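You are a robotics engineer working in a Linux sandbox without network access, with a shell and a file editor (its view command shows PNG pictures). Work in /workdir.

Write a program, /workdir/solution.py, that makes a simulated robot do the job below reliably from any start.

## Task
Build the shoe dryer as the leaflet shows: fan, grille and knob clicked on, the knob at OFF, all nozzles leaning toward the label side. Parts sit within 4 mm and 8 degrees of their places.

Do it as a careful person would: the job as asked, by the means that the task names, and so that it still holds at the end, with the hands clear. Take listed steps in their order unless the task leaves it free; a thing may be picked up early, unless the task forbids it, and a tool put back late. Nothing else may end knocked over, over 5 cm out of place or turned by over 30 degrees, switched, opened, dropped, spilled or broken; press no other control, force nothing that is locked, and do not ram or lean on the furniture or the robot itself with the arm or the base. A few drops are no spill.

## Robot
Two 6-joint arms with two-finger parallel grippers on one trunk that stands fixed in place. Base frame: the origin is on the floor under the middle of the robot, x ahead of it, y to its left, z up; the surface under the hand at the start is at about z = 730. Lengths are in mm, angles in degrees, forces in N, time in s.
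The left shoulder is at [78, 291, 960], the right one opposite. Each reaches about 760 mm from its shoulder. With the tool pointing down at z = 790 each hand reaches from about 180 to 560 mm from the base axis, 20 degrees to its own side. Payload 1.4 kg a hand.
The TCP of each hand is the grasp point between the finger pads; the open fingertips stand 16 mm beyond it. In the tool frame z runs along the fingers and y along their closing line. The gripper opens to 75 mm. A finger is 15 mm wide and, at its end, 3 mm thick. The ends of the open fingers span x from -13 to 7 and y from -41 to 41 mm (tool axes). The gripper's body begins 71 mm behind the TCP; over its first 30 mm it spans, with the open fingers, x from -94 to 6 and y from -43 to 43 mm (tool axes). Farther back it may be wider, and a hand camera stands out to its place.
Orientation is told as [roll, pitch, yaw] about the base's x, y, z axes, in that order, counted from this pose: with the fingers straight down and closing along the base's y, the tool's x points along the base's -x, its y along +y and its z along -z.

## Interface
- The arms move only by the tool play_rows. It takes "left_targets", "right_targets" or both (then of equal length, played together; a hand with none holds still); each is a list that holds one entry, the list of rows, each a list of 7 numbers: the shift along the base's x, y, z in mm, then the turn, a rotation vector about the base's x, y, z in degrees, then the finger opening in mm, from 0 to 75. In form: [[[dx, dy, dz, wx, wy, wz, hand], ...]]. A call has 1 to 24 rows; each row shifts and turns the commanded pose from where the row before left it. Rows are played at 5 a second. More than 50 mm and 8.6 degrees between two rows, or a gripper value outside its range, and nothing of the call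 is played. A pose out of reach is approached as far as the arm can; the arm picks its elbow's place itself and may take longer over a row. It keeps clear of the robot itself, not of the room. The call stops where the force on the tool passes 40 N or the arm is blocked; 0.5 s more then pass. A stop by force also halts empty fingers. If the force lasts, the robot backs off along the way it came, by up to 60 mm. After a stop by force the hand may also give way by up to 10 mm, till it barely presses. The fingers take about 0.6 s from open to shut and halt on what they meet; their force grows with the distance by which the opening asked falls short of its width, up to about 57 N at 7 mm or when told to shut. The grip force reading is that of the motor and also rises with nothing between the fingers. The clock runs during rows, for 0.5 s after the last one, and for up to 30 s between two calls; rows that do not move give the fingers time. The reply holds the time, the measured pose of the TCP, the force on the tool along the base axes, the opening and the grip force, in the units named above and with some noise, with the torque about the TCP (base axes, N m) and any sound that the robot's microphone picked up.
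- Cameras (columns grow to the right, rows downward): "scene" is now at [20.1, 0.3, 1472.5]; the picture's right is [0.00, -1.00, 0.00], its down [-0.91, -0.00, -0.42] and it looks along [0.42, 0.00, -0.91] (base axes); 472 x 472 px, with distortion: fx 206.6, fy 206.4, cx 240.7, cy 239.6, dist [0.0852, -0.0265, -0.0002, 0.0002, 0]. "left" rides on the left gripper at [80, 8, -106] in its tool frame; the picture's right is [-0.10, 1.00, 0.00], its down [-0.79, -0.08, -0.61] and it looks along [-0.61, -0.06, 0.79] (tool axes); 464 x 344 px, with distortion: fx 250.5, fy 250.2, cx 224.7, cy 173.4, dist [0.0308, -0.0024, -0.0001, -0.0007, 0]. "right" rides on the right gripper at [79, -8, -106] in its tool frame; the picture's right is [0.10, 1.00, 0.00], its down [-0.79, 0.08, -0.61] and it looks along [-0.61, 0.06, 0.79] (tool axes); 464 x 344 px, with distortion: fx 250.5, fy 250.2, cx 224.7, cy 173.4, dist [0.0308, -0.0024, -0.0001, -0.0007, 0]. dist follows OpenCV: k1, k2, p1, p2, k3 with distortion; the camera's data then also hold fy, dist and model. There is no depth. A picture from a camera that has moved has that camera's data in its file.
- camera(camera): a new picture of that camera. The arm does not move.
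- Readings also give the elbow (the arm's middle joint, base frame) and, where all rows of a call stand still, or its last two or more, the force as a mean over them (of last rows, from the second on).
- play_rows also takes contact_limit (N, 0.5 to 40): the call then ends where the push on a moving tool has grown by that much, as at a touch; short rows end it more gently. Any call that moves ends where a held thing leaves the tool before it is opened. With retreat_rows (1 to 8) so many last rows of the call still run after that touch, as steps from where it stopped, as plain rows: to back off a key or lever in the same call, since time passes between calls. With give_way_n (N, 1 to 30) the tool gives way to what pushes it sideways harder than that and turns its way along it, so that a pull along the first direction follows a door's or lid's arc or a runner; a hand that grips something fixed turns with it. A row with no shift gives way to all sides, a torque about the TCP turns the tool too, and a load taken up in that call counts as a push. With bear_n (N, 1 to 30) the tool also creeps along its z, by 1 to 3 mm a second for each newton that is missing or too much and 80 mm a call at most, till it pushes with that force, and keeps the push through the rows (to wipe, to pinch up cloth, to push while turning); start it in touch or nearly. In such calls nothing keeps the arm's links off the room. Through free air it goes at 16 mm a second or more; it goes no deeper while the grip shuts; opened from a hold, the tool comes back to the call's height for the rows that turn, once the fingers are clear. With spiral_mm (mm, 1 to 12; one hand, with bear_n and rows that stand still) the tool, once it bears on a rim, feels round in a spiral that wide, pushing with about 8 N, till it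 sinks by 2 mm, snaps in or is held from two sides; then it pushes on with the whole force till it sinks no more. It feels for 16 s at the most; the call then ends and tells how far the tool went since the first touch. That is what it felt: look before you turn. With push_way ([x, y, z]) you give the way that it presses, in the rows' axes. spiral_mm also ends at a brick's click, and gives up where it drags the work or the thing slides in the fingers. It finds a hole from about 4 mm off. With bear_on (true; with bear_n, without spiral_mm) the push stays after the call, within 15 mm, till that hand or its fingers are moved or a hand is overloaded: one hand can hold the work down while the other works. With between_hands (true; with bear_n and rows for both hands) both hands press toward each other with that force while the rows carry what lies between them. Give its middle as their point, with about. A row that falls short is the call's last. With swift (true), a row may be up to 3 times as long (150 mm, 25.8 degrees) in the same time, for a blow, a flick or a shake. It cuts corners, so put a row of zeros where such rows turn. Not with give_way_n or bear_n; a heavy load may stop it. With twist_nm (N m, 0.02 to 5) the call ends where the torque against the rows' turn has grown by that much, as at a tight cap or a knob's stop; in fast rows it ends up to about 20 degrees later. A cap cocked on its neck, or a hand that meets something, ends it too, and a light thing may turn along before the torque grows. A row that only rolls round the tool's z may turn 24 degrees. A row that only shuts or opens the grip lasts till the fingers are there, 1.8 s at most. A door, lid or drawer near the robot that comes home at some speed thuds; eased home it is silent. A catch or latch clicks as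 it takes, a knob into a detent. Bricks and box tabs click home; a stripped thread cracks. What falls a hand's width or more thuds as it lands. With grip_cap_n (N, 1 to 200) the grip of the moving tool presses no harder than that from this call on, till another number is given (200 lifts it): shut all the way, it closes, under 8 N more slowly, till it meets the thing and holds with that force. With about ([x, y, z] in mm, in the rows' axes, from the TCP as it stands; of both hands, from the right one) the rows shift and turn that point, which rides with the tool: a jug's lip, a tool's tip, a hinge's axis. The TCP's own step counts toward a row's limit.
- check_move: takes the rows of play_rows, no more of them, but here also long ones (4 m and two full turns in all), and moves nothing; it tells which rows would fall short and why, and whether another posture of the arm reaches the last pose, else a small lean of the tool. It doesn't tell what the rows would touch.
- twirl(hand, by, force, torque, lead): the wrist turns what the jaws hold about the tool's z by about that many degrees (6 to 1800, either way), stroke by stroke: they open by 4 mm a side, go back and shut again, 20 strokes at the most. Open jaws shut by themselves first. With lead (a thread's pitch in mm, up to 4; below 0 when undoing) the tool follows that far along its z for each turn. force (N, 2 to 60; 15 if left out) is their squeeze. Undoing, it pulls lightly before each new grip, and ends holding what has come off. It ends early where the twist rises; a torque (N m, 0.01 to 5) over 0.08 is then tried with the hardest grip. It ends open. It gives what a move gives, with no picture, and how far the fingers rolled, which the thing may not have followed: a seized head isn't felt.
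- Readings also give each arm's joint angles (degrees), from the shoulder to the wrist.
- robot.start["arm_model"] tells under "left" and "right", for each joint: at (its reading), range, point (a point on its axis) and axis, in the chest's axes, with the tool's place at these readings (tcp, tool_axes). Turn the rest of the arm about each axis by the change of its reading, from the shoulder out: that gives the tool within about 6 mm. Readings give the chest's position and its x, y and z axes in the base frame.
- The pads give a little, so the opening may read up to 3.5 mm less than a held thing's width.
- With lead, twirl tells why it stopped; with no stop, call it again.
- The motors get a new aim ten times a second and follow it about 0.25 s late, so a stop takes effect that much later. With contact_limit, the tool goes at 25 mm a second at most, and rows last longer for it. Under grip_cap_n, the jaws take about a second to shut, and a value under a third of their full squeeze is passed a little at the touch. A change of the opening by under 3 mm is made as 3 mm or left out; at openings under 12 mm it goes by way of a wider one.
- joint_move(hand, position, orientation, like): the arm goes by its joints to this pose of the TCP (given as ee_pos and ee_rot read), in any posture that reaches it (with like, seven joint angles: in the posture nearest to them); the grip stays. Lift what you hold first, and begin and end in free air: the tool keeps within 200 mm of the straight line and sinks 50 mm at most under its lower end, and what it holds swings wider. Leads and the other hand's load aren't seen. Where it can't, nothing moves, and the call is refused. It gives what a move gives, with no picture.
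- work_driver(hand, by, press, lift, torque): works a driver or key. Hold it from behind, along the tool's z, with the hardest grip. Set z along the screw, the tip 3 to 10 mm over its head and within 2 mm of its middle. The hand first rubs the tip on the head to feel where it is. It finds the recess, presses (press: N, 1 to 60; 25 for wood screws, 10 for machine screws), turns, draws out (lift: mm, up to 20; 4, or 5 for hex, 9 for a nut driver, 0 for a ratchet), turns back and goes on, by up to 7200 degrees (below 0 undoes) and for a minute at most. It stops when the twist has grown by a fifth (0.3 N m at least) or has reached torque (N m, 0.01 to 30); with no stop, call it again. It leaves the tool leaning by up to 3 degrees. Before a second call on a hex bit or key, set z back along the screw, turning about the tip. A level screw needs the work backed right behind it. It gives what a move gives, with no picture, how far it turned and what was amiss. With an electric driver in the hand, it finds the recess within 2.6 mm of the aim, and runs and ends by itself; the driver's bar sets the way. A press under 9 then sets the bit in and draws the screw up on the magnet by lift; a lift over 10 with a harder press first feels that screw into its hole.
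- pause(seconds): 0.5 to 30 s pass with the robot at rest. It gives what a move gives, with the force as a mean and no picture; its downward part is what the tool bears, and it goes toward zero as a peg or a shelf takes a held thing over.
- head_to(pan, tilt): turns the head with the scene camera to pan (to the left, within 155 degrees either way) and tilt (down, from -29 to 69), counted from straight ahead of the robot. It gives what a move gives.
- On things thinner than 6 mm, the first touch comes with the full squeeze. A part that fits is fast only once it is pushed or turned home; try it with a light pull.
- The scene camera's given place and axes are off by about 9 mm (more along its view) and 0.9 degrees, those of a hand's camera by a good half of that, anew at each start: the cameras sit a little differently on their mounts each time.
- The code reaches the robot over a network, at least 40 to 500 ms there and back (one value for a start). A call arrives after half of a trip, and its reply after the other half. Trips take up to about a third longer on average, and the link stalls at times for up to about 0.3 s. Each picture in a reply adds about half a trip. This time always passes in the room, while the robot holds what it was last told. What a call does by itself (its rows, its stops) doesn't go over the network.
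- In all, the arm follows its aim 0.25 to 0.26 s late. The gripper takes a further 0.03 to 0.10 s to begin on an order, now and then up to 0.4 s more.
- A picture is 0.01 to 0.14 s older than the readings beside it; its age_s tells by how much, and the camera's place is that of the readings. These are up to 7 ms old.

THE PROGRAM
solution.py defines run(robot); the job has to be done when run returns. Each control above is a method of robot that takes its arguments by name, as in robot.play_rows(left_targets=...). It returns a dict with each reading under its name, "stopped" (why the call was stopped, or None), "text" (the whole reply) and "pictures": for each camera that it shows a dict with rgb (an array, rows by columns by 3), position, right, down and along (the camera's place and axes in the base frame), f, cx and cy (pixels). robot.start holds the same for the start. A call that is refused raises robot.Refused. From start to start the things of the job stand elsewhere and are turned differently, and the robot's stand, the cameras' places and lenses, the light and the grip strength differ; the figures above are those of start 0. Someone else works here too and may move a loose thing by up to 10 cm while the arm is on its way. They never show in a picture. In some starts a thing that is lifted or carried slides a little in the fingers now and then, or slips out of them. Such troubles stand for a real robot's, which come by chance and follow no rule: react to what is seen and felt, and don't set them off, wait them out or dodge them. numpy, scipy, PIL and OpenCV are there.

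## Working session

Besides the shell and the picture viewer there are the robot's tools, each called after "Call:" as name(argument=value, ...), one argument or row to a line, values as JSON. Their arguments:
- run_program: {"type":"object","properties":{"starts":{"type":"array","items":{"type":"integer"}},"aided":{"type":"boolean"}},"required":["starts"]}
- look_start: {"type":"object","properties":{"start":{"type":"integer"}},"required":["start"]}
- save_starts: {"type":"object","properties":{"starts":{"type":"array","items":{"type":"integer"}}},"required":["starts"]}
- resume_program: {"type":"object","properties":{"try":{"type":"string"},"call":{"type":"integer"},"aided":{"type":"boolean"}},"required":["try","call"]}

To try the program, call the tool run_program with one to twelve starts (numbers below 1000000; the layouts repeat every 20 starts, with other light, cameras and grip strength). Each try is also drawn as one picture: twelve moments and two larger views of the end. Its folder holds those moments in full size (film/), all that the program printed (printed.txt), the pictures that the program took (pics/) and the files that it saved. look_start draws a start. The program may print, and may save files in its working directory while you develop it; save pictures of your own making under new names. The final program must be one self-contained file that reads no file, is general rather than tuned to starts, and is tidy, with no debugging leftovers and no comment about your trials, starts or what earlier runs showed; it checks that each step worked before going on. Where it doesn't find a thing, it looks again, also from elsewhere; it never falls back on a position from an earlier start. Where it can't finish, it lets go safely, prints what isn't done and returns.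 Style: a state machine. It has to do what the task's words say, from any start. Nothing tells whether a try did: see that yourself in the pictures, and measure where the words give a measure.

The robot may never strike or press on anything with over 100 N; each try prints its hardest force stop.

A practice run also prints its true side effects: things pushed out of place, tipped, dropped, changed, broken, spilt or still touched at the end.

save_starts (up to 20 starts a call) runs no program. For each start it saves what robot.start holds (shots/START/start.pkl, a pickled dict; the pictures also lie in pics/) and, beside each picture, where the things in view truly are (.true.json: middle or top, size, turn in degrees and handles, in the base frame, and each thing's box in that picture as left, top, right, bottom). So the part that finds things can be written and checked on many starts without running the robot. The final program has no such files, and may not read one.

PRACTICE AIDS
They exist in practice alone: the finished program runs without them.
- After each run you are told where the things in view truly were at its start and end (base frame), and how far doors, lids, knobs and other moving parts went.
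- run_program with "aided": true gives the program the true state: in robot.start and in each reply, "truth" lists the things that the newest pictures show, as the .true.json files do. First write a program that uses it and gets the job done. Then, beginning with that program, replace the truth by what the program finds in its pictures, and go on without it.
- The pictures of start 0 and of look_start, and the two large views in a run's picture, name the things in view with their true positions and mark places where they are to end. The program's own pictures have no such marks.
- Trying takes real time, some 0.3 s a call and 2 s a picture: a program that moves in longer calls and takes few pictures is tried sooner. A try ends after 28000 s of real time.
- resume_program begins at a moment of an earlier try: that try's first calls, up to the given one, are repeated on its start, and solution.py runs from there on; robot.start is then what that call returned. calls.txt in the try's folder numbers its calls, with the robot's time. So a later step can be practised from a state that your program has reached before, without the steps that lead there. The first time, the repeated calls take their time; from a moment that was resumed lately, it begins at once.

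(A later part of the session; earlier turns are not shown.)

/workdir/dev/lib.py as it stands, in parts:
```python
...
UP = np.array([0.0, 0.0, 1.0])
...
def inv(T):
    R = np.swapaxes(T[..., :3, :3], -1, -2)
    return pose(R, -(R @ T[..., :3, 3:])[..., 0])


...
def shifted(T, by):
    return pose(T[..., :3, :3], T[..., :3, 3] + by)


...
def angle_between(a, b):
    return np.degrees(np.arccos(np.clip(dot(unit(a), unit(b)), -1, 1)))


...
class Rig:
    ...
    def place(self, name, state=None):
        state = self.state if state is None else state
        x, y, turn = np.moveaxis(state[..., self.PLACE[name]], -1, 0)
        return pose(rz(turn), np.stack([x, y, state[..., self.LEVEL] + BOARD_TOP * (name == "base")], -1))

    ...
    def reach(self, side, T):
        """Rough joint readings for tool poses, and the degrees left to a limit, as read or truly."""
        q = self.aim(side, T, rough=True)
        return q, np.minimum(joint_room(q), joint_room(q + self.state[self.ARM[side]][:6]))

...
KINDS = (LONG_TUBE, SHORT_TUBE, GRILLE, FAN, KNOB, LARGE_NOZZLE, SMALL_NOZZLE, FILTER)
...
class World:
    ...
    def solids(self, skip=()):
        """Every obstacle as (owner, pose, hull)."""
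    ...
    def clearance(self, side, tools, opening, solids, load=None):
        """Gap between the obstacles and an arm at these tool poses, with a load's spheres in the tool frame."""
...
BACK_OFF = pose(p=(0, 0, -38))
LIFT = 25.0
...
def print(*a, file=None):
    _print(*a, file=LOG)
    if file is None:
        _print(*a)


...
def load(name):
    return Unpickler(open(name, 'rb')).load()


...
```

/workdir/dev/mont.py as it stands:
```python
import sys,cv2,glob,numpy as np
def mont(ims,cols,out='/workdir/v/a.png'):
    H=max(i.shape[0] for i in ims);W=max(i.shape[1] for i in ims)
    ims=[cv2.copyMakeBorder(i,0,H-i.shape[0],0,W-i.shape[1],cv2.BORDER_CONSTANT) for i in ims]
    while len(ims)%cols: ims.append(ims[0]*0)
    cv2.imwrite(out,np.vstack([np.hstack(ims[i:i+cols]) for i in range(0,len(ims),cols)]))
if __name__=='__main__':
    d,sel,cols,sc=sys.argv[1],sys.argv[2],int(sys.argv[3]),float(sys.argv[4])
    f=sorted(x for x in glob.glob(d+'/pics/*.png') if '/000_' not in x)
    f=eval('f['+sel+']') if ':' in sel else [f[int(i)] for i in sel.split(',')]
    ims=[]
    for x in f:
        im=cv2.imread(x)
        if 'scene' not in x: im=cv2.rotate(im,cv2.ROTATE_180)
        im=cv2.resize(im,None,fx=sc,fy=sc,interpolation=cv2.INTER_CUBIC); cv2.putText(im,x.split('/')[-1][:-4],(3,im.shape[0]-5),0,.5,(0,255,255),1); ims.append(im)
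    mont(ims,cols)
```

```bash
cd /workdir; awk '/^365 INSERT/,/^516 CHOOSE/' runs/034_start11/log.txt | grep -v "shot\|line\|hold\|base " | cut -c1-110 | head -95
```

```text
365 INSERT 677.1
      creep 4.0 [1.  0.4 0. ] [-0.2  0.1  1.5] 0.0 [2.  0.8 0.1]
      creep 11.1 [-1.4 -0.7  0. ] [ 0.  -0.3 -0. ] 0.0 [1.4 0.2 0.9]
      creep 3.9 [-0.4 -0.1  0. ] [-0.  -0.1 -0. ] 0.0 [1.1 0.4 1. ]
      creep 0.8 [ 0.  -0.5  0. ] [-0.  -0.1 -0.1] -0.1 [ 0.4 -0.1  0.9]
      creep 0.7 [-0.2 -0.   0. ] [-0.  -0.2 -1.5] -0.7 [ 1.7  0.  -0.6]
      order 13.3 [0 0 0] [-2.  -1.  11.8] [1.5 0.8 0.1] 
      order 10.3 [0 0 0] [-1.3 -1.2 10.3] [ 0.8  0.7 -0.4] 
      order 7.3 [0 0 0] [-1.3 -0.8  8.9] [ 1.2 -0.4  1.9] 
      order 8.9 [ 0.  0. -3.] [-1.2 -1.   8.5] [-2.4 -0.5  2.7] 
      order 8.5 [ 0.  0. -5.] [-1.4 -0.3  8.1] [1.7 1.1 5.6] 
   try (0, 0) False [-1.4 -0.3  8.1] 5.0
      order 8.1 [-0. -0. -1.] [-1.3 -1.3  8.8] [-3.3 -0.4  0.8] 
      order 12.8 [0 0 0] [-1.1 -1.3  9.4] [-3.7 -1.5  0.3] 
      order 16.8 [0 0 0] [-3.1 -2.2 10.8] [ 0.2  0.  -0.3] 
      order 20.8 [0 0 0] [-3.  -2.3 14.7] [-2.  -0.2 -1. ] 
      order 24.8 [0 0 0] [-2.3 -1.7 19.2] [-1.  -0.6 -0.4] 
      creep 1.8 [3.7 2.6 0. ] [ 0.4 -0.6 -0.4] 6.1 [-2.4 -1.3  0.3]
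      creep 6.1 [-1.7 -0.7  0. ] [-0.2  0.4 -0.1] 0.0 [2.3 1.5 0.2]
      order 13.6 [0 0 0] [-0.5 -0.  13.5] [-1.5 -1.2 -0.4] 
      order 10.6 [0 0 0] [ 0.5  0.1 11.1] [-1.2 -1.1  0.4] 
      order 7.6 [0 0 0] [2.3 0.6 9.4] [ 0.  -0.1  0.2] 
      order 4.6 [0 0 0] [1.8 0.7 8.1] [1.4 1.3 2. ] 
      order 1.6 [0 0 0] [2.1 0.5 7.9] [3.2 2.1 5.2] 
      order 7.9 [ 0.  0. -3.] [1.7 1.  7.8] [ 0.1 -0.2  3.5] 
      order 7.8 [ 0.  0. -5.] [2.1 0.3 7.6] [-0.5  0.5  5.1] 
   try (2, 0) False [2.1 0.3 7.6] 5.0
      order 7.6 [-0. -0. -1.] [2.1 0.5 8.5] [0.5 0.2 2.2] 
      order 12.5 [0 0 0] [ 0.6 -0.5 10.5] [-1.4 -1.1 -0.6] 
      order 16.5 [0 0 0] [ 0.6 -0.5 12.9] [ 0.2  0.8 -0.5] 
      order 20.5 [0 0 0] [-0.3 -0.5 15.1] [-1.6 -0.3 -0.6] 
      order 24.5 [0 0 0] [-1.  -1.1 18. ] [ 1.1 -0.3  0.1] 
      creep 0.7 [-1.4 -2.6  0. ] [ 0.3 -0.7 -0.3] 3.4 [2.1 1.5 0.1]
      creep 3.4 [-1.6 -1.8  0. ] [-0.2  0.3 -0.2] 0.0 [1.7 1.1 0.4]
      creep 0.0 [0.5 0.8 0. ] [-0.1  0.1  0.1] 0.3 [ 1.7  1.3 -1.5]
      creep 0.0 [0.8 0.6 0. ] [-0.1  0.1 -0. ] 1.4 [-0.9 -0.8 -1.4]
      order 13.7 [0 0 0] [ 1.2  1.2 17.3] [-1.5 -1.5  0.4] 
      order 10.7 [0 0 0] [ 1.7  1.5 15. ] [ 0.6 -0.6  0.9] 
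      order 7.7 [0 0 0] [-0.4 -0.2 10.6] [ 1.1 -0.1 -0.3] 
      order 4.7 [0 0 0] [ 0.1 -0.1  8.9] [-0.2  0.2  0.3] 
      order 1.7 [0 0 0] [0.5 0.2 8.2] [1.4 1.5 2.8] 
      order 8.2 [ 0.  0. -3.] [0.2 0.  8. ] [-2.1 -1.7  1.3] 
      order 8.0 [ 0.  0. -5.] [0.2 0.6 7.7] [0.5 1.1 4.1] 
   try (-2, 0) False [0.2 0.6 7.7] 5.0
      order 7.7 [-0. -0. -1.] [ 0.3 -0.8  8.3] [-1.2  0.6 -0.5] 
      order 12.3 [0 0 0] [-1.8 -1.5 10. ] [-0.5 -0.2 -0.5] 
      order 16.3 [0 0 0] [-2.6 -2.  13. ] [-3.8 -2.9 -1.2] 
      order 20.3 [0 0 0] [-2.4 -1.5 17.4] [ 0.  -0.3 -0.3] 
      creep 0.0 [1.8 4.3 0. ] [-0.1  0.1 -0. ] 5.7 [-1.8 -0.8 -0.6]
      creep 5.7 [-1.9  0.4  0. ] [-0.4  0.7 -0. ] 0.0 [-2.5 -1.4  0. ]
      order 14.5 [0 0 0] [-1.   0.6 12.8] [5.8 3.2 0.2] 
      order 11.5 [0 0 0] [-0.1  0.8 12.1] [-0.7  0.1  0.9] 
      order 8.5 [0 0 0] [-0.3  0.5  9.5] [-0.8 -1.  -0.3] 
      order 5.5 [0 0 0] [0.3 0.8 7.9] [-0.6  0.   0.8] 
      order 2.5 [0 0 0] [0.2 1.1 7.8] [1.8 1.  3.2] 
      order 7.8 [ 0.  0. -3.] [0.1 1.1 7.6] [0.5 0.5 3.8] 
      order 7.6 [ 0.  0. -5.] [0.1 1.2 7.4] [-0.8 -1.2  4.7] 
   try (0, 2) False [0.1 1.2 7.4] 5.0
      order 7.4 [-0. -0. -1.] [0.1 0.9 7.9] [-0.1 -0.4  2.1] 
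      order 11.9 [0 0 0] [-0.2  0.4  9.2] [ 0.4  0.8 -0.1] 
      order 15.9 [0 0 0] [-1.6 -0.1 11.6] [-0.6 -0.8 -0.5] 
      order 19.9 [0 0 0] [-2.  -0.4 14.3] [ 0.2 -0.3 -0.3] 
      order 23.9 [0 0 0] [-2.6 -0.7 18. ] [-0.5 -0.1 -0.9] 
      creep 0.7 [ 5.5 -1.1  0. ] [ 0.3 -0.5  0.5] 7.5 [-2.9 -1.   0.1]
      creep 7.5 [-1.7 -2.7  0. ] [-0.1  0.5  0.6] 0.0 [1.2 0.4 1.2]
      creep 2.2 [-0.7  0.1  0. ] [-0.1  0.3  0.6] 0.0 [ 0.2 -0.4 -0.5]
      creep 0.0 [0.7 1.  0. ] [0.  0.1 0.6] -0.1 [-0.3 -0.2  0.7]
      creep 0.0 [0.9 0.6 0. ] [0.  0.1 0.6] -1.3 [-4.1 -1.1 -0.8]
      order 11.7 [0 0 0] [-0.8 -0.1 11.1] [1.  0.5 0. ] 
      order 8.7 [0 0 0] [-1.  -0.4  8.8] [0.6 0.8 0.4] 
      order 5.7 [0 0 0] [-0.  -0.2  7.3] [-1.1 -0.9  0.7] 
      order 2.7 [0 0 0] [0.1 0.  7.2] [ 0.  -0.1  2. ] 
      order 7.2 [ 0.  0. -3.] [-0.5  0.6  6.9] [-6.5 -3.2  2.5] 
      order 6.9 [ 0.  0. -5.] [-0.2  0.7  6.9] [1.  0.4 5. ] 
   try (0, -2) False [-0.2  0.7  6.9] 5.0
      order 6.9 [-0. -0. -1.] [-0.2  0.1  7.3] [-4.  -2.4  3.1] 
      order 11.3 [0 0 0] [-1.4 -0.3  9. ] [-1.7 -0.9 -1. ] 
      order 15.3 [0 0 0] [-1.6 -1.1 10.7] [-1.  -0.5 -0.2] 
      order 19.3 [0 0 0] [-0.9 -0.3 14.9] [-0.7 -0.6  0.4] 
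      order 23.3 [0 0 0] [-1.9 -1.2 16.9] [ 0.1  0.3 -0.2] 
      creep 0.0 [2.7 4.9 0. ] [ 0.4 -0.8  0.2] 4.9 [ 2.2  0.4 -0.2]
      creep 4.7 [-2.2  0.   0. ] [-0.2  0.3  0.1] 0.0 [2.7 1.  0.1]
      creep 0.0 [0.8 0.6 0. ] [-0.1  0.   0.1] 0.2 [-0.8 -0.8 -1. ]
      order 12.5 [0 0 0] [ 0.7  0.8 15.5] [-2.2 -1.2 -0.6] 
      order 9.5 [0 0 0] [ 2.8  1.7 14.6] [0.5 0.6 0.1] 
      order 6.5 [0 0 0] [-1.2 -0.2  8.1] [ 2.2  0.2 -0.2] 
      order 3.5 [0 0 0] [-0.8  0.4  7.5] [1.5 0.9 0.7] 
      order 0.5 [0 0 0] [-0.7  0.3  7.3] [2.  0.3 2.3] 
      order 7.3 [ 0.  0. -3.] [-0.8  0.5  7.2] [-0.1  0.4  3. ] 
      order 7.2 [ 0.  0. -5.] [-0.5  0.8  7.1] [ 1.  -1.1  4.5] 
   try (3.6, 0) False [-0.5  0.8  7.1] 5.0
      order 7.1 [-0. -0. -1.] [-0.8  0.7  7.6] [1.1 0.9 0.2] 
      order 11.6 [0 0 0] [-2.7 -0.8 10.6] [-0.8 -1.2 -0.3] 
      order 15.6 [0 0 0] [-2.8 -0.7 12.8] [ 0.2 -0.5 -1.4] 
      order 19.6 [0 0 0] [-2.3 -0.7 16.9] [-0.4 -0.1 -1.1] 
```

```bash
cd /workdir; awk '/^516 CHOOSE/,0' runs/034_start11/log.txt | grep -v "creep\|order\|^    base\|try (\|hover" | cut -c1-170 | awk '!/hold/ || NR%1==0' | grep -v "^    hold.*\[0.[89][0-9]*\] \|^    hold.*\[1.0\]" | head -130
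```

```text
516 CHOOSE 905.2
   long tube 3.0 [('left', [594.0, 167.0, 741.0], 40), ('left', [536.0, -24.0, 785.0], 40)]
519 PICK 911.3
    refit long tube True 144 0.88 [ 1.2  2.2  0.9  0.   0.2 -1. ]
    shot 030 long tube
    refit long tube True 126 0.85 [-0.1 -0.8 -0.   0.  -0.3 -0. ]
    shot 031 long tube
    width 42.2 43.8 [ 0.3  0.4  2.1 -0.2  0.1  0.1]
    hold 88 0.99 [0.79, 0.91, 0.89] [ 0.4 -0.4  1.7 -0.2 -0.2 -0.7]
540 CARRY 943.7
540 INSERT 943.7
    hold 88 0.78 [0.78, 0.89, 0.73] [-0.  -0.1 -0.2 -0.  -0.1 -0.2]
    hold 85 0.78 [0.78, 0.88, 0.8] [ 0.1  0.1  0.1 -0.1 -0.1 -0. ]
    hold 92 0.71 [0.71, 0.71, 0.74] [-0.1  0.1  0.2 -0.1 -0.3  0. ]
    hold 93 0.75 [0.75, 0.79, 0.6] [-0.2  0.   0.3 -0.  -0.3  0. ]
619 CHECK 1083.7
    refit long tube True 139 0.73 [-1.2 -0.5  1.4  0.6  0.8 -0.4]
    shot 036 long tube
   seated long tube [ 0.  -0.5 -0.1] [-0.   0.  -0.1]
620 CHOOSE 1083.7
   long tube 0.8 [('right', [489.0, -488.0, 741.0], 20), ('right', [535.0, -134.0, 785.0], 20)]
623 PICK 1091.0
PICK: no free path
624 RECOVER 1093.5
624 CHOOSE 1093.5
   long tube 1.1 [('right', [489.0, -488.0, 741.0], 20), ('right', [535.0, -134.0, 785.0], 20)]
625 PICK 1093.5
    refit long tube True 151 0.89 [ 1.6  2.8  0.2 -0.   0.3 -1. ]
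    shot 037 long tube
    refit long tube True 150 0.89 [-0.8 -1.3 -0.2 -0.3  0.2 -0.4]
    shot 038 long tube
    width 41.8 43.8 [ 0.7 -0.  -0.   0.3 -0.1  0.1]
    hold 97 0.74 [0.57, 0.57, 0.56] [ 0.8 -0.2 -0.5  0.7 -0.1  0.8]
642 CARRY 1121.7
642 INSERT 1121.7
    hold 99 0.77 [0.74, 0.73, 0.59] [ 0.4 -0.8 -0.2  0.4  0.2 -0.2]
    hold 97 0.83 [0.6, 0.79, 0.65] [-2.4  0.8 -0.5 -1.  -2.1 -0.6]
690 CHECK 1196.6
    refit long tube True 117 0.86 [-0.5  1.2  0.1 -0.5  0.1  0.1]
    shot 043 long tube
   seated long tube [-0.6  0.1  0.1] [-0.2 -0.4  0. ]
691 CHOOSE 1196.6
CHOOSE: no free path
691 RECOVER 1196.6
691 CHOOSE 1196.6
   short tube 0.3 [('left', [517.0, 159.0, 741.0], 10), ('left', [450.0, 30.0, 785.0], 10)]
694 PICK 1208.4
    refit short tube True 103 0.84 [-0.1  0.6  1.   0.2  0.   2.2]
    shot 044 short tube
    refit short tube True 136 0.88 [ 0.   0.4  0.3 -0.  -0.4 -0.1]
    shot 045 short tube
    width 25.5 26.9 [-0.3  0.5  1.7  0.1  0.1  0.1]
717 CARRY 1243.2
717 INSERT 1243.2
    hold 74 0.77 [0.77, 0.77, 0.22] [ 0.3  0.2  0.1 -0.2  0.4  0. ]
    hold 74 0.79 [0.79, 0.79, 0.79] [-0.1 -0.  -0.1  0.1 -0.2 -0. ]
    hold 74 0.76 [0.76, 0.73, 0.08] [ 0.  -0.1  0.   0.1  0.1 -0. ]
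    hold 74 0.75 [0.75, 0.75, 0.06] [-0.1 -0.   0.  -0.  -0.   0.1]
    hold 74 0.77 [0.77, 0.77, 0.16] [ 0.1 -0.1 -0.1  0.2  0.  -0.1]
    hold 75 0.79 [0.79, 0.78, 0.27] [-0.  -0.1 -0.   0.1 -0.   0. ]
INSERT: the short tube does not go in
823 RECOVER 1412.9
    hold 74 0.79 [0.79, 0.79, 0.33] [-0.1 -0.1  0.1  0.2 -0.1  0.3]
824 CARRY 1412.9
824 INSERT 1412.9
    hold 74 0.75 [0.75, 0.7, 0.14] [ 0.4  0.1 -0.1 -0.1  0.2 -0. ]
    hold 74 0.79 [0.79, 0.79, 0.11] [-0.   0.1  0.  -0.1 -0.   0. ]
    hold 74 0.8 [0.8, 0.77, 0.07] [ 0. -0. -0.  0.  0. -0.]
    hold 73 0.73 [0.73, 0.7, 0.09] [ 0.1 -0.1 -0.   0.2 -0.  -0.1]
    hold 71 0.72 [0.72, 0.68, 0.69] [-0.   0.  -0.1 -0.  -0.  -0. ]
    hold 74 0.78 [0.78, 0.76, 0.04] [-0.   0.   0.1 -0.1  0.  -0. ]
    hold 74 0.77 [0.77, 0.77, 0.07] [-0.  -0.   0.1 -0.   0.   0. ]
INSERT: the short tube does not go in
926 RECOVER 1572.5
927 CARRY 1572.5
927 INSERT 1572.5
    hold 74 0.75 [0.75, 0.67, 0.19] [ 0.4  0.1 -0.1 -0.   0.3 -0. ]
    hold 73 0.75 [0.75, 0.75, 0.72] [-0.   0.1  0.1 -0.2 -0.   0.1]
    hold 74 0.77 [0.77, 0.79, 0.28] [-0.  -0.  -0.1  0.1 -0.   0. ]
996 CHECK 1678.5
    refit short tube True 81 0.71 [-0.6 -0.4  0.7  0.3  0.3  0.5]
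    shot 066 short tube
   seated short tube [-1.  -0.2  1. ] [-0.  -0.2  0.5]
997 CHOOSE 1678.5
   short tube 0.5 [('right', [608.0, -441.0, 731.0], 30), ('right', [450.0, -186.0, 785.0], 30)]
1000 PICK 1686.0
    refit short tube True 98 0.85 [ 2.3  1.9 -0.4 -0.  -0.1 -0.1]
    shot 067 short tube
    refit short tube True 125 0.87 [-0.1 -0.1 -0.2 -0.2  0.4 -0.1]
    shot 068 short tube
    width 32.2 34.0 [-2.1  0.4  0.1 -0.2 -0.1 -0.7]
1018 CARRY 1712.3
1018 INSERT 1712.3
    hold 92 0.73 [0.73, 0.74, 0.53] [-0.  -0.2  0.2  0.2  0.1 -0.1]
1047 CHECK 1759.3
    refit short tube True 80 0.84 [ 0.2  0.2  0.2 -0.4  0.6  0.2]
    shot 071 short tube
   seated short tube [-0.   0.4 -0.7] [-0.1 -0.3  0.1]
1048 CHOOSE 1759.3
   small nozzle 1.0 [('left', [452.0, 227.0, 741.0], 10), ('left', [451.0, 30.0, 846.0], 10)]
1051 PICK 1765.0
    refit small nozzle True 112 0.67 [ 1.5  0.1  0.8  0.2 -0.3  0.1]
    shot 072 small nozzle
    refit small nozzle True 121 0.64 [ 0.1  0.4  0.  -0.3  0.1  0.4]
    shot 073 small nozzle
    width 32.9 33.6 [-0.7  0.8 -0.4 -0.   0.4  0.1]
    hold 96 0.42 [0.18, 0.13, 0.55, 0.1, -1.03] [-0.3 -0.3  1.7  0.3 -3.4 -0.5]
1069 CARRY 1791.6
1069 PUT_DOWN 1791.6
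    hold 94 0.45 [0.44, 0.4, 0.0, 0.46, -1.18] [-0.2  0.1 -0.  -0.1 -0.6 -0.1]
    refit small nozzle False 67 0.27 [-15.5  12.5  -1.3  -4.1  -4.2  -5.9]
    shot 074 small nozzle
PUT_DOWN: the small nozzle is not where it was
1091 RECOVER 1827.4
1091 FIND 1827.4
  targets [[333, -6, 771], [295, 35, 752], [335, -5, 752]]
    small nozzle [0.92, 0.57, 0.59, 0.52, 0.44, 0.33] [314.  14. 752.]
1110 CHOOSE 1872.9
   small nozzle 8.7 [('left', [336.0, -9.0, 748.0], 46), ('left', [340.0, 76.0, 741.0], 20), ('right', [340.0, 76.0, 741.0], 20), ('right', [451.0, 30.0, 846.0], 20)]
1111 PICK 1872.9
    refit small nozzle True 75 0.83 [-2.1 -0.5 -2.2  1.2  1.4 -0.7]
    shot 075 small nozzle
    refit small nozzle True 94 0.88 [ 1.3  1.1  1.5 -0.8 -0.7  0.6]
    shot 076 small nozzle
    width 32.9 34.3 [ 0.   1.   0.2 -0.3 -0.3  0. ]
    hold 70 0.83 [0.33, 0.35, 0.49, 0.37, 0.55] [ 2.4 -0.6  3.6 -0.3  2.6  4.3]
1130 CARRY 1909.9
1130 PUT_DOWN 1909.9
    hold 72 0.9 [0.48, 0.92, 0.66] [ 1.5  0.1  1.3 -0.9  1.9  1.2]
    refit small nozzle False 82 0.37 [-7.3 -1.8  0.5  5.7 -6.1  0.1]
```

```bash
cd /workdir; cat > dev/zoom.py <<'E'
import sys,cv2,glob
from mont import mont
d=glob.glob('/workdir/runs/'+sys.argv[1]+'*')[0];sel=sys.argv[2];cols=int(sys.argv[3]);sc=float(sys.argv[4])
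x0,y0,x1,y1=map(int,sys.argv[5].split(',')) if len(sys.argv)>5 else (280,250,680,688)
f=sorted(glob.glob(d+'/dbg_*.jpg'));f=eval('f['+sel+']') if ':' in sel else [f[int(i)] for i in sel.split(',')]
out=[]
for x in f:
    im=cv2.imread(x);c=cv2.resize(im[y0:y1,x0:x1],None,fx=sc,fy=sc,interpolation=cv2.INTER_CUBIC);cv2.putText(c,x[-7:-4],(4,20),0,.7,(0,255,255),2);out.append(c)
mont(out,cols)
E
python3 dev/zoom.py 034 3,8,20,33,42,45,47,65 4 0.9
```

```text
(no output)
```

View /workdir/v/a.png

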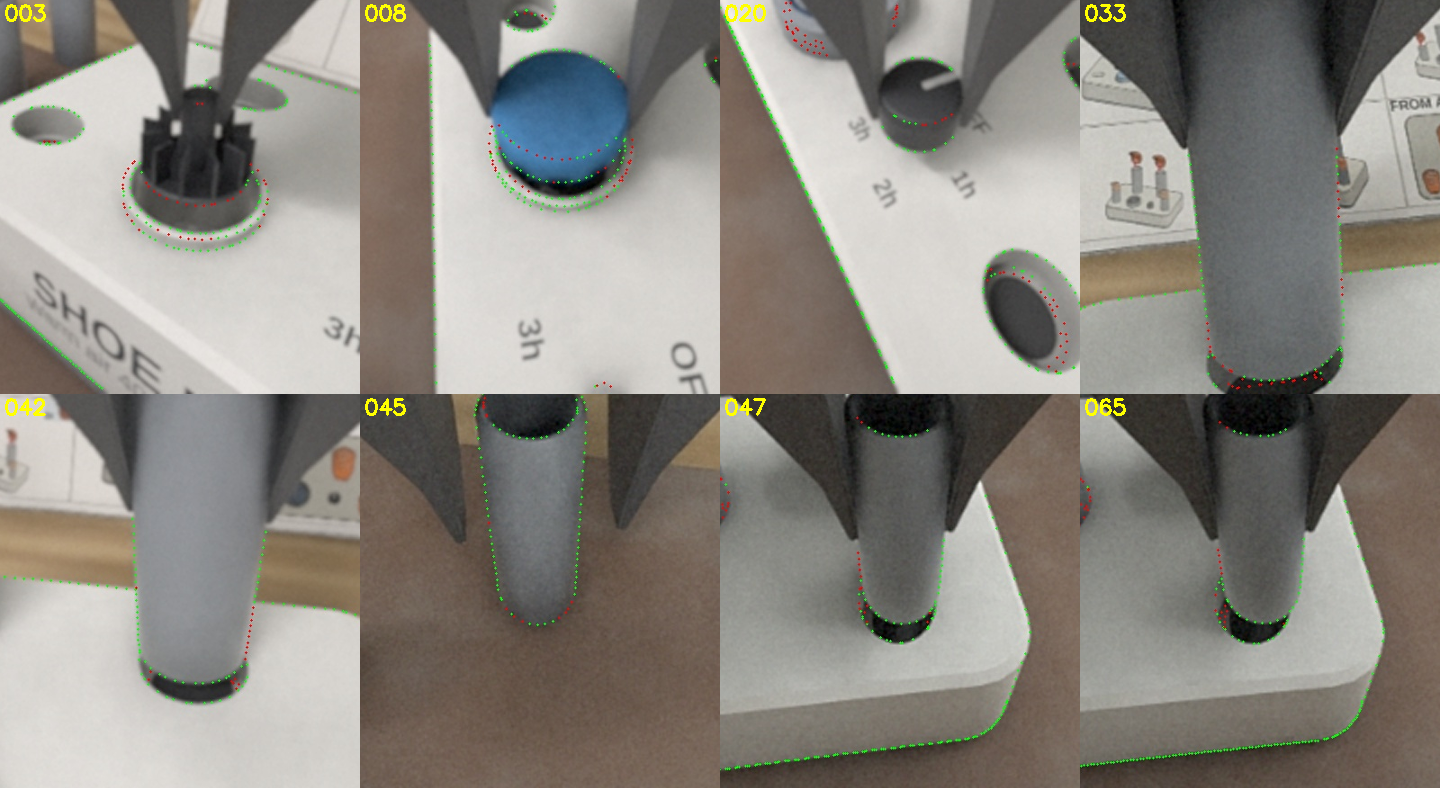

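```bash
cd /workdir; awk '/^1130 CARRY/,0' runs/034_start11/log.txt | grep -v "creep\|order\|^    base\|targets" | cut -c1-130 | head -90;  python3 dev/zoom.py 034 72:84 4 0.8 240,200,690,688
```

```text
1130 CARRY 1909.9
1130 PUT_DOWN 1909.9
    hold 72 0.9 [0.48, 0.92, 0.66] [ 1.5  0.1  1.3 -0.9  1.9  1.2]
    refit small nozzle False 82 0.37 [-7.3 -1.8  0.5  5.7 -6.1  0.1]
    shot 077 small nozzle
PUT_DOWN: the small nozzle is not where it was
1154 RECOVER 1950.4
1154 FIND 1950.4
    small nozzle [0.89, 0.57, 0.5, 0.43, 0.27, 0.32] [317.  58. 752.]
1173 CHOOSE 1993.2
   small nozzle 9.6 [('right', [438.0, -285.0, 748.0], 16), ('right', [335.0, -193.0, 741.0], 50), ('right', [335.0, -193.0, 741.0
1174 PICK 1993.2
    refit small nozzle True 95 0.88 [ 2.1 -0.2 -0.7 -0.4 -0.4 -0. ]
    shot 078 small nozzle
    refit small nozzle True 117 0.84 [ 0.1 -0.1 -0.3  0.2  0.   0.2]
    shot 079 small nozzle
    width 32.9 34.3 [-0.2 -0.6  0.8 -0.2 -0.7  0.1]
    hold 68 0.74 [0.43, 0.46, 0.46, 0.44, 0.08] [-0.2 -0.  -0.6 -0.2  0.2 -0.2]
1195 CARRY 2031.8
1195 PUT_DOWN 2031.8
    hold 72 0.76 [0.11, 0.2, -0.09, 0.23, -0.78] [-0.3  0.1 -0.  -0.   0.3  0.2]
    refit small nozzle False 98 0.19 [ 2.3 -1.5 -1.2 -3.1  2.6 -1.2]
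    shot 080 small nozzle
PUT_DOWN: the small nozzle is not where it was
1218 RECOVER 2069.1
1218 FIND 2069.1
    small nozzle [0.9, 0.57, 0.49, 0.44, 0.25] [ 335. -156.  752.]
1237 CHOOSE 2114.6
   small nozzle 8.7 [('left', [335.0, -189.0, 749.0], 46), ('left', [321.0, 216.0, 741.0], 20), ('right', [321.0, 216.0, 741.0], 3
1238 PICK 2114.6
    refit small nozzle True 80 0.9 [-2.1 -0.3 -1.3  0.7  0.5 -1.4]
    shot 081 small nozzle
    refit small nozzle True 87 0.82 [ 0.9  0.2  0.4 -0.1 -0.   1. ]
    shot 082 small nozzle
    width 32.9 33.6 [-0.4  0.3 -0.5  0.  -0.1  0.2]
    hold 59 0.88 [0.44, 0.44, 0.7] [ 0.9 -0.2  2.7 -0.7  0.5  1.8]
1257 CARRY 2153.8
1257 PUT_DOWN 2153.8
    hold 63 0.88 [0.66, 0.59, 0.62] [ 0.4 -0.2 -0.7  0.5  0.1  0.2]
    refit small nozzle True 72 0.88 [ 0.1  0.   0.7 -1.9  0.1 -0.4]
    shot 083 small nozzle
1279 CHOOSE 2191.5
   small nozzle 0.7 [('right', [323.0, 217.0, 740.0], 28), ('right', [451.0, 29.0, 846.0], 30)]
1282 PICK 2196.9
    refit small nozzle True 81 0.68 [ 1.6  1.8  0.8  1.6 -0.1 -0. ]
    shot 084 small nozzle
    refit small nozzle True 108 0.68 [ 0.4  1.4 -1.  -0.6  0.5 -0.1]
    shot 085 small nozzle
    width 32.9 33.6 [-0.1 -1.2  1.6 -0.1 -0.1 -0.3]
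    hold 69 0.73 [0.69, 0.68, 0.72] [-0.7  0.1  0.6 -0.3 -0.3 -0.2]
1303 CARRY 2231.4
1303 INSERT 2231.4
    hold 66 0.82 [0.23, 0.4, 0.39, 0.42, -0.2] [ 1.   0.1 -2.9 -0.1 -1.3 -0. ]
    tube 69 0.9 [-0.1 -0.2 -0.1]
    shot 086 hover
    hold 69 0.72 [0.29, 0.24, 0.25, 0.18, -0.54] [ 0.4  0.  -0.1 -0.2  0.3 -0.1]
    tube 64 0.86 [-0.5  0.1 -0.3]
    shot 087 hover
   try (0, 0) True [-1.2  0.5 -2.5] 11.0
1336 CHECK 2285.6
    refit small nozzle True 61 0.93 [ 0.7 -0.4 -0.8 -0.   0.4  0.1]
    shot 088 small nozzle
   seated small nozzle [ 0.4  1.3 -1. ] [-0.2  0.1  0.2]
1337 CHOOSE 2285.6
   small nozzle 7.9 [('right', [341.0, 80.0, 748.0], 46), ('right', [336.0, -2.0, 741.0], 20), ('right', [336.0, -2.0, 741.0], 0),
1340 PICK 2293.2
    refit small nozzle True 69 0.74 [-1.8  0.3 -2.1 -0.8  1.2  0.9]
    shot 089 small nozzle
    refit small nozzle True 82 0.78 [ 0.9 -1.7  1.3  0.5 -0.6 -0.6]
    shot 090 small nozzle
    width 32.9 34.3 [-0.5  0.1  1.5  0.1  0.1  0.1]
    hold 54 0.96 [0.53, 0.43, 0.4] [-0.3  0.2 -0.2  0.3 -0.7 -2.1]
1362 CARRY 2329.8
1362 PUT_DOWN 2329.8
    hold 53 1.0 [0.83] [ 0.1 -0.  -0.4  0.2 -0.1 -0.1]
    refit small nozzle False 76 0.4 [  4.5 -12.7   1.5   6.5   4.2  -1.6]
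    shot 091 small nozzle
PUT_DOWN: the small nozzle is not where it was
1383 FINISH 2365.4
Not done: a small nozzle is not fitted.
Not done: a large nozzle is not fitted.
Not done: a large nozzle is not fitted.
```

View /workdir/v/a.png

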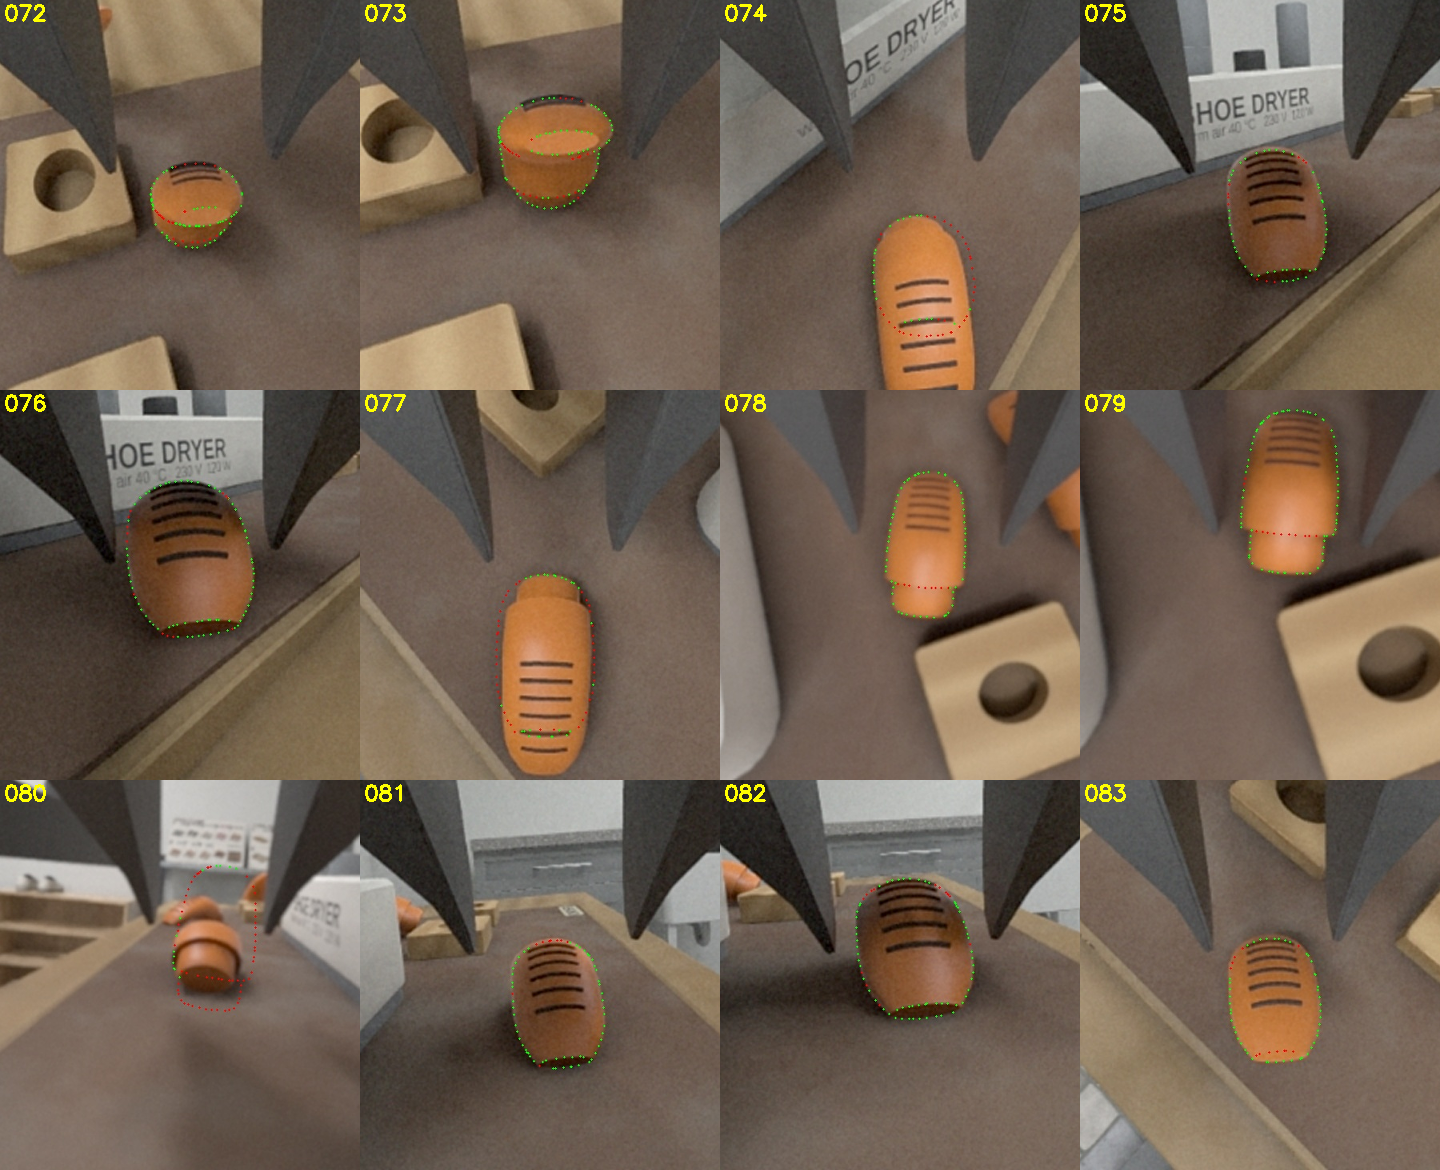

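```bash
cd /workdir; cat > dev/t43.py <<'E'
from t36 import *
import lib
for k in KINDS:
    print(k.name,k.mass_centre,[(round(angle_between(r[:3,2],UP)),r[2,:3].round(2).tolist()) for r in k.rests],len(k.grips))
job=lib.load('/workdir/runs/034_start11/state1069.pkl')
arm=job.busy_arm;seat=job.seat;H=arm.held;w=job.world
goal=job.rig.place('base')@seat.T
tool=goal@inv(H.T);print(job.leg.cost, len(job.shunned), seat.setbacks)
tools=np.array([tool,tool@BACK_OFF,shifted(tool,(seat.depth+LIFT)*UP)])
print(job.rig.reach('left',tools), w.clearance('left',tools,H.width+6,w.solids()))
E
cd dev; python3 t43.py; grep -n "def reach" -A14 ../src/e_rig.py
```

```text
long tube [ 0.1  -0.01 65.  ] [(0, [-0.0, -0.0, 1.0]), (90, [-0.0, 1.0, 0.0])] 159
short tube [ 0.   -0.12 37.  ] [(0, [-0.0, -0.0, 1.0]), (90, [-0.0, 1.0, 0.0])] 76
grille [0.03 0.03 9.  ] [(0, [-0.0, -0.0, 1.0]), (180, [-0.0, -0.0, -1.0]), (90, [-0.79, -0.61, 0.0])] 14
fan [0.07 0.07 8.91] [(0, [-0.0, -0.0, 1.0]), (134, [-0.57, -0.44, -0.69]), (90, [-0.79, -0.61, 0.0]), (180, [-0.0, -0.0, -1.0])] 13
knob [-0.17 -0.17  8.  ] [(0, [-0.0, -0.0, 1.0]), (180, [-0.0, -0.0, -1.0]), (90, [0.79, 0.61, 0.0])] 336
large nozzle [ 0.02 -9.82 37.59] [(0, [-0.0, -0.0, 1.0]), (133, [-0.0, -0.73, -0.69]), (63, [-0.0, 0.89, 0.46]), (90, [-0.99, 0.1, 0.0]), (90, [0.99, 0.1, 0.0]), (125, [-0.0, 0.82, -0.57])] 202
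small nozzle [ 0.05 -5.68 30.89] [(0, [-0.0, -0.0, 1.0]), (66, [-0.0, 0.92, 0.4]), (131, [-0.0, -0.75, -0.66]), (90, [-0.99, 0.14, 0.0]), (124, [-0.0, 0.83, -0.56])] 216
filter [-0.05 -0.05  7.  ] [(0, [-0.0, -0.0, 1.0]), (90, [0.61, 0.79, 0.0])] 14
7.301257655906877 0 0
(array([[-34.26,  53.79,  47.54,  74.01,   4.33,  31.55],
       [-34.5 ,  54.09,  38.33,  82.93,   4.35,  31.78],
       [-34.2 ,  56.35,  33.8 ,  85.18,   4.33,  31.49]]), array([ 9.54,  0.33, -4.2 ])) [11.78 49.49 49.68]
92:    def reach(self, side, T):
93-        """Rough joint readings for tool poses, and the degrees left to a limit, as read or truly."""
94-        q = self.aim(side, T, rough=True)
95-        return q, np.minimum(joint_room(q), joint_room(q + self.state[self.ARM[side]][:6]))
96-
97-    def links(self, side, q):
98-        """Spheres round the arm's links at these joint readings."""
99-        arm = self.state[self.ARM[side]]
100-        centres, radii = arm_beads(side, q + arm[:6])
101-        return move(self._ends(side, arm)[0], centres), radii
102-
103-    def camera(self, picture, state=None):
104-        state = self.state if state is None else state
105-        if picture.camera == "scene":
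106-            return picture.told @ twist(state[..., self.SCENE])
```

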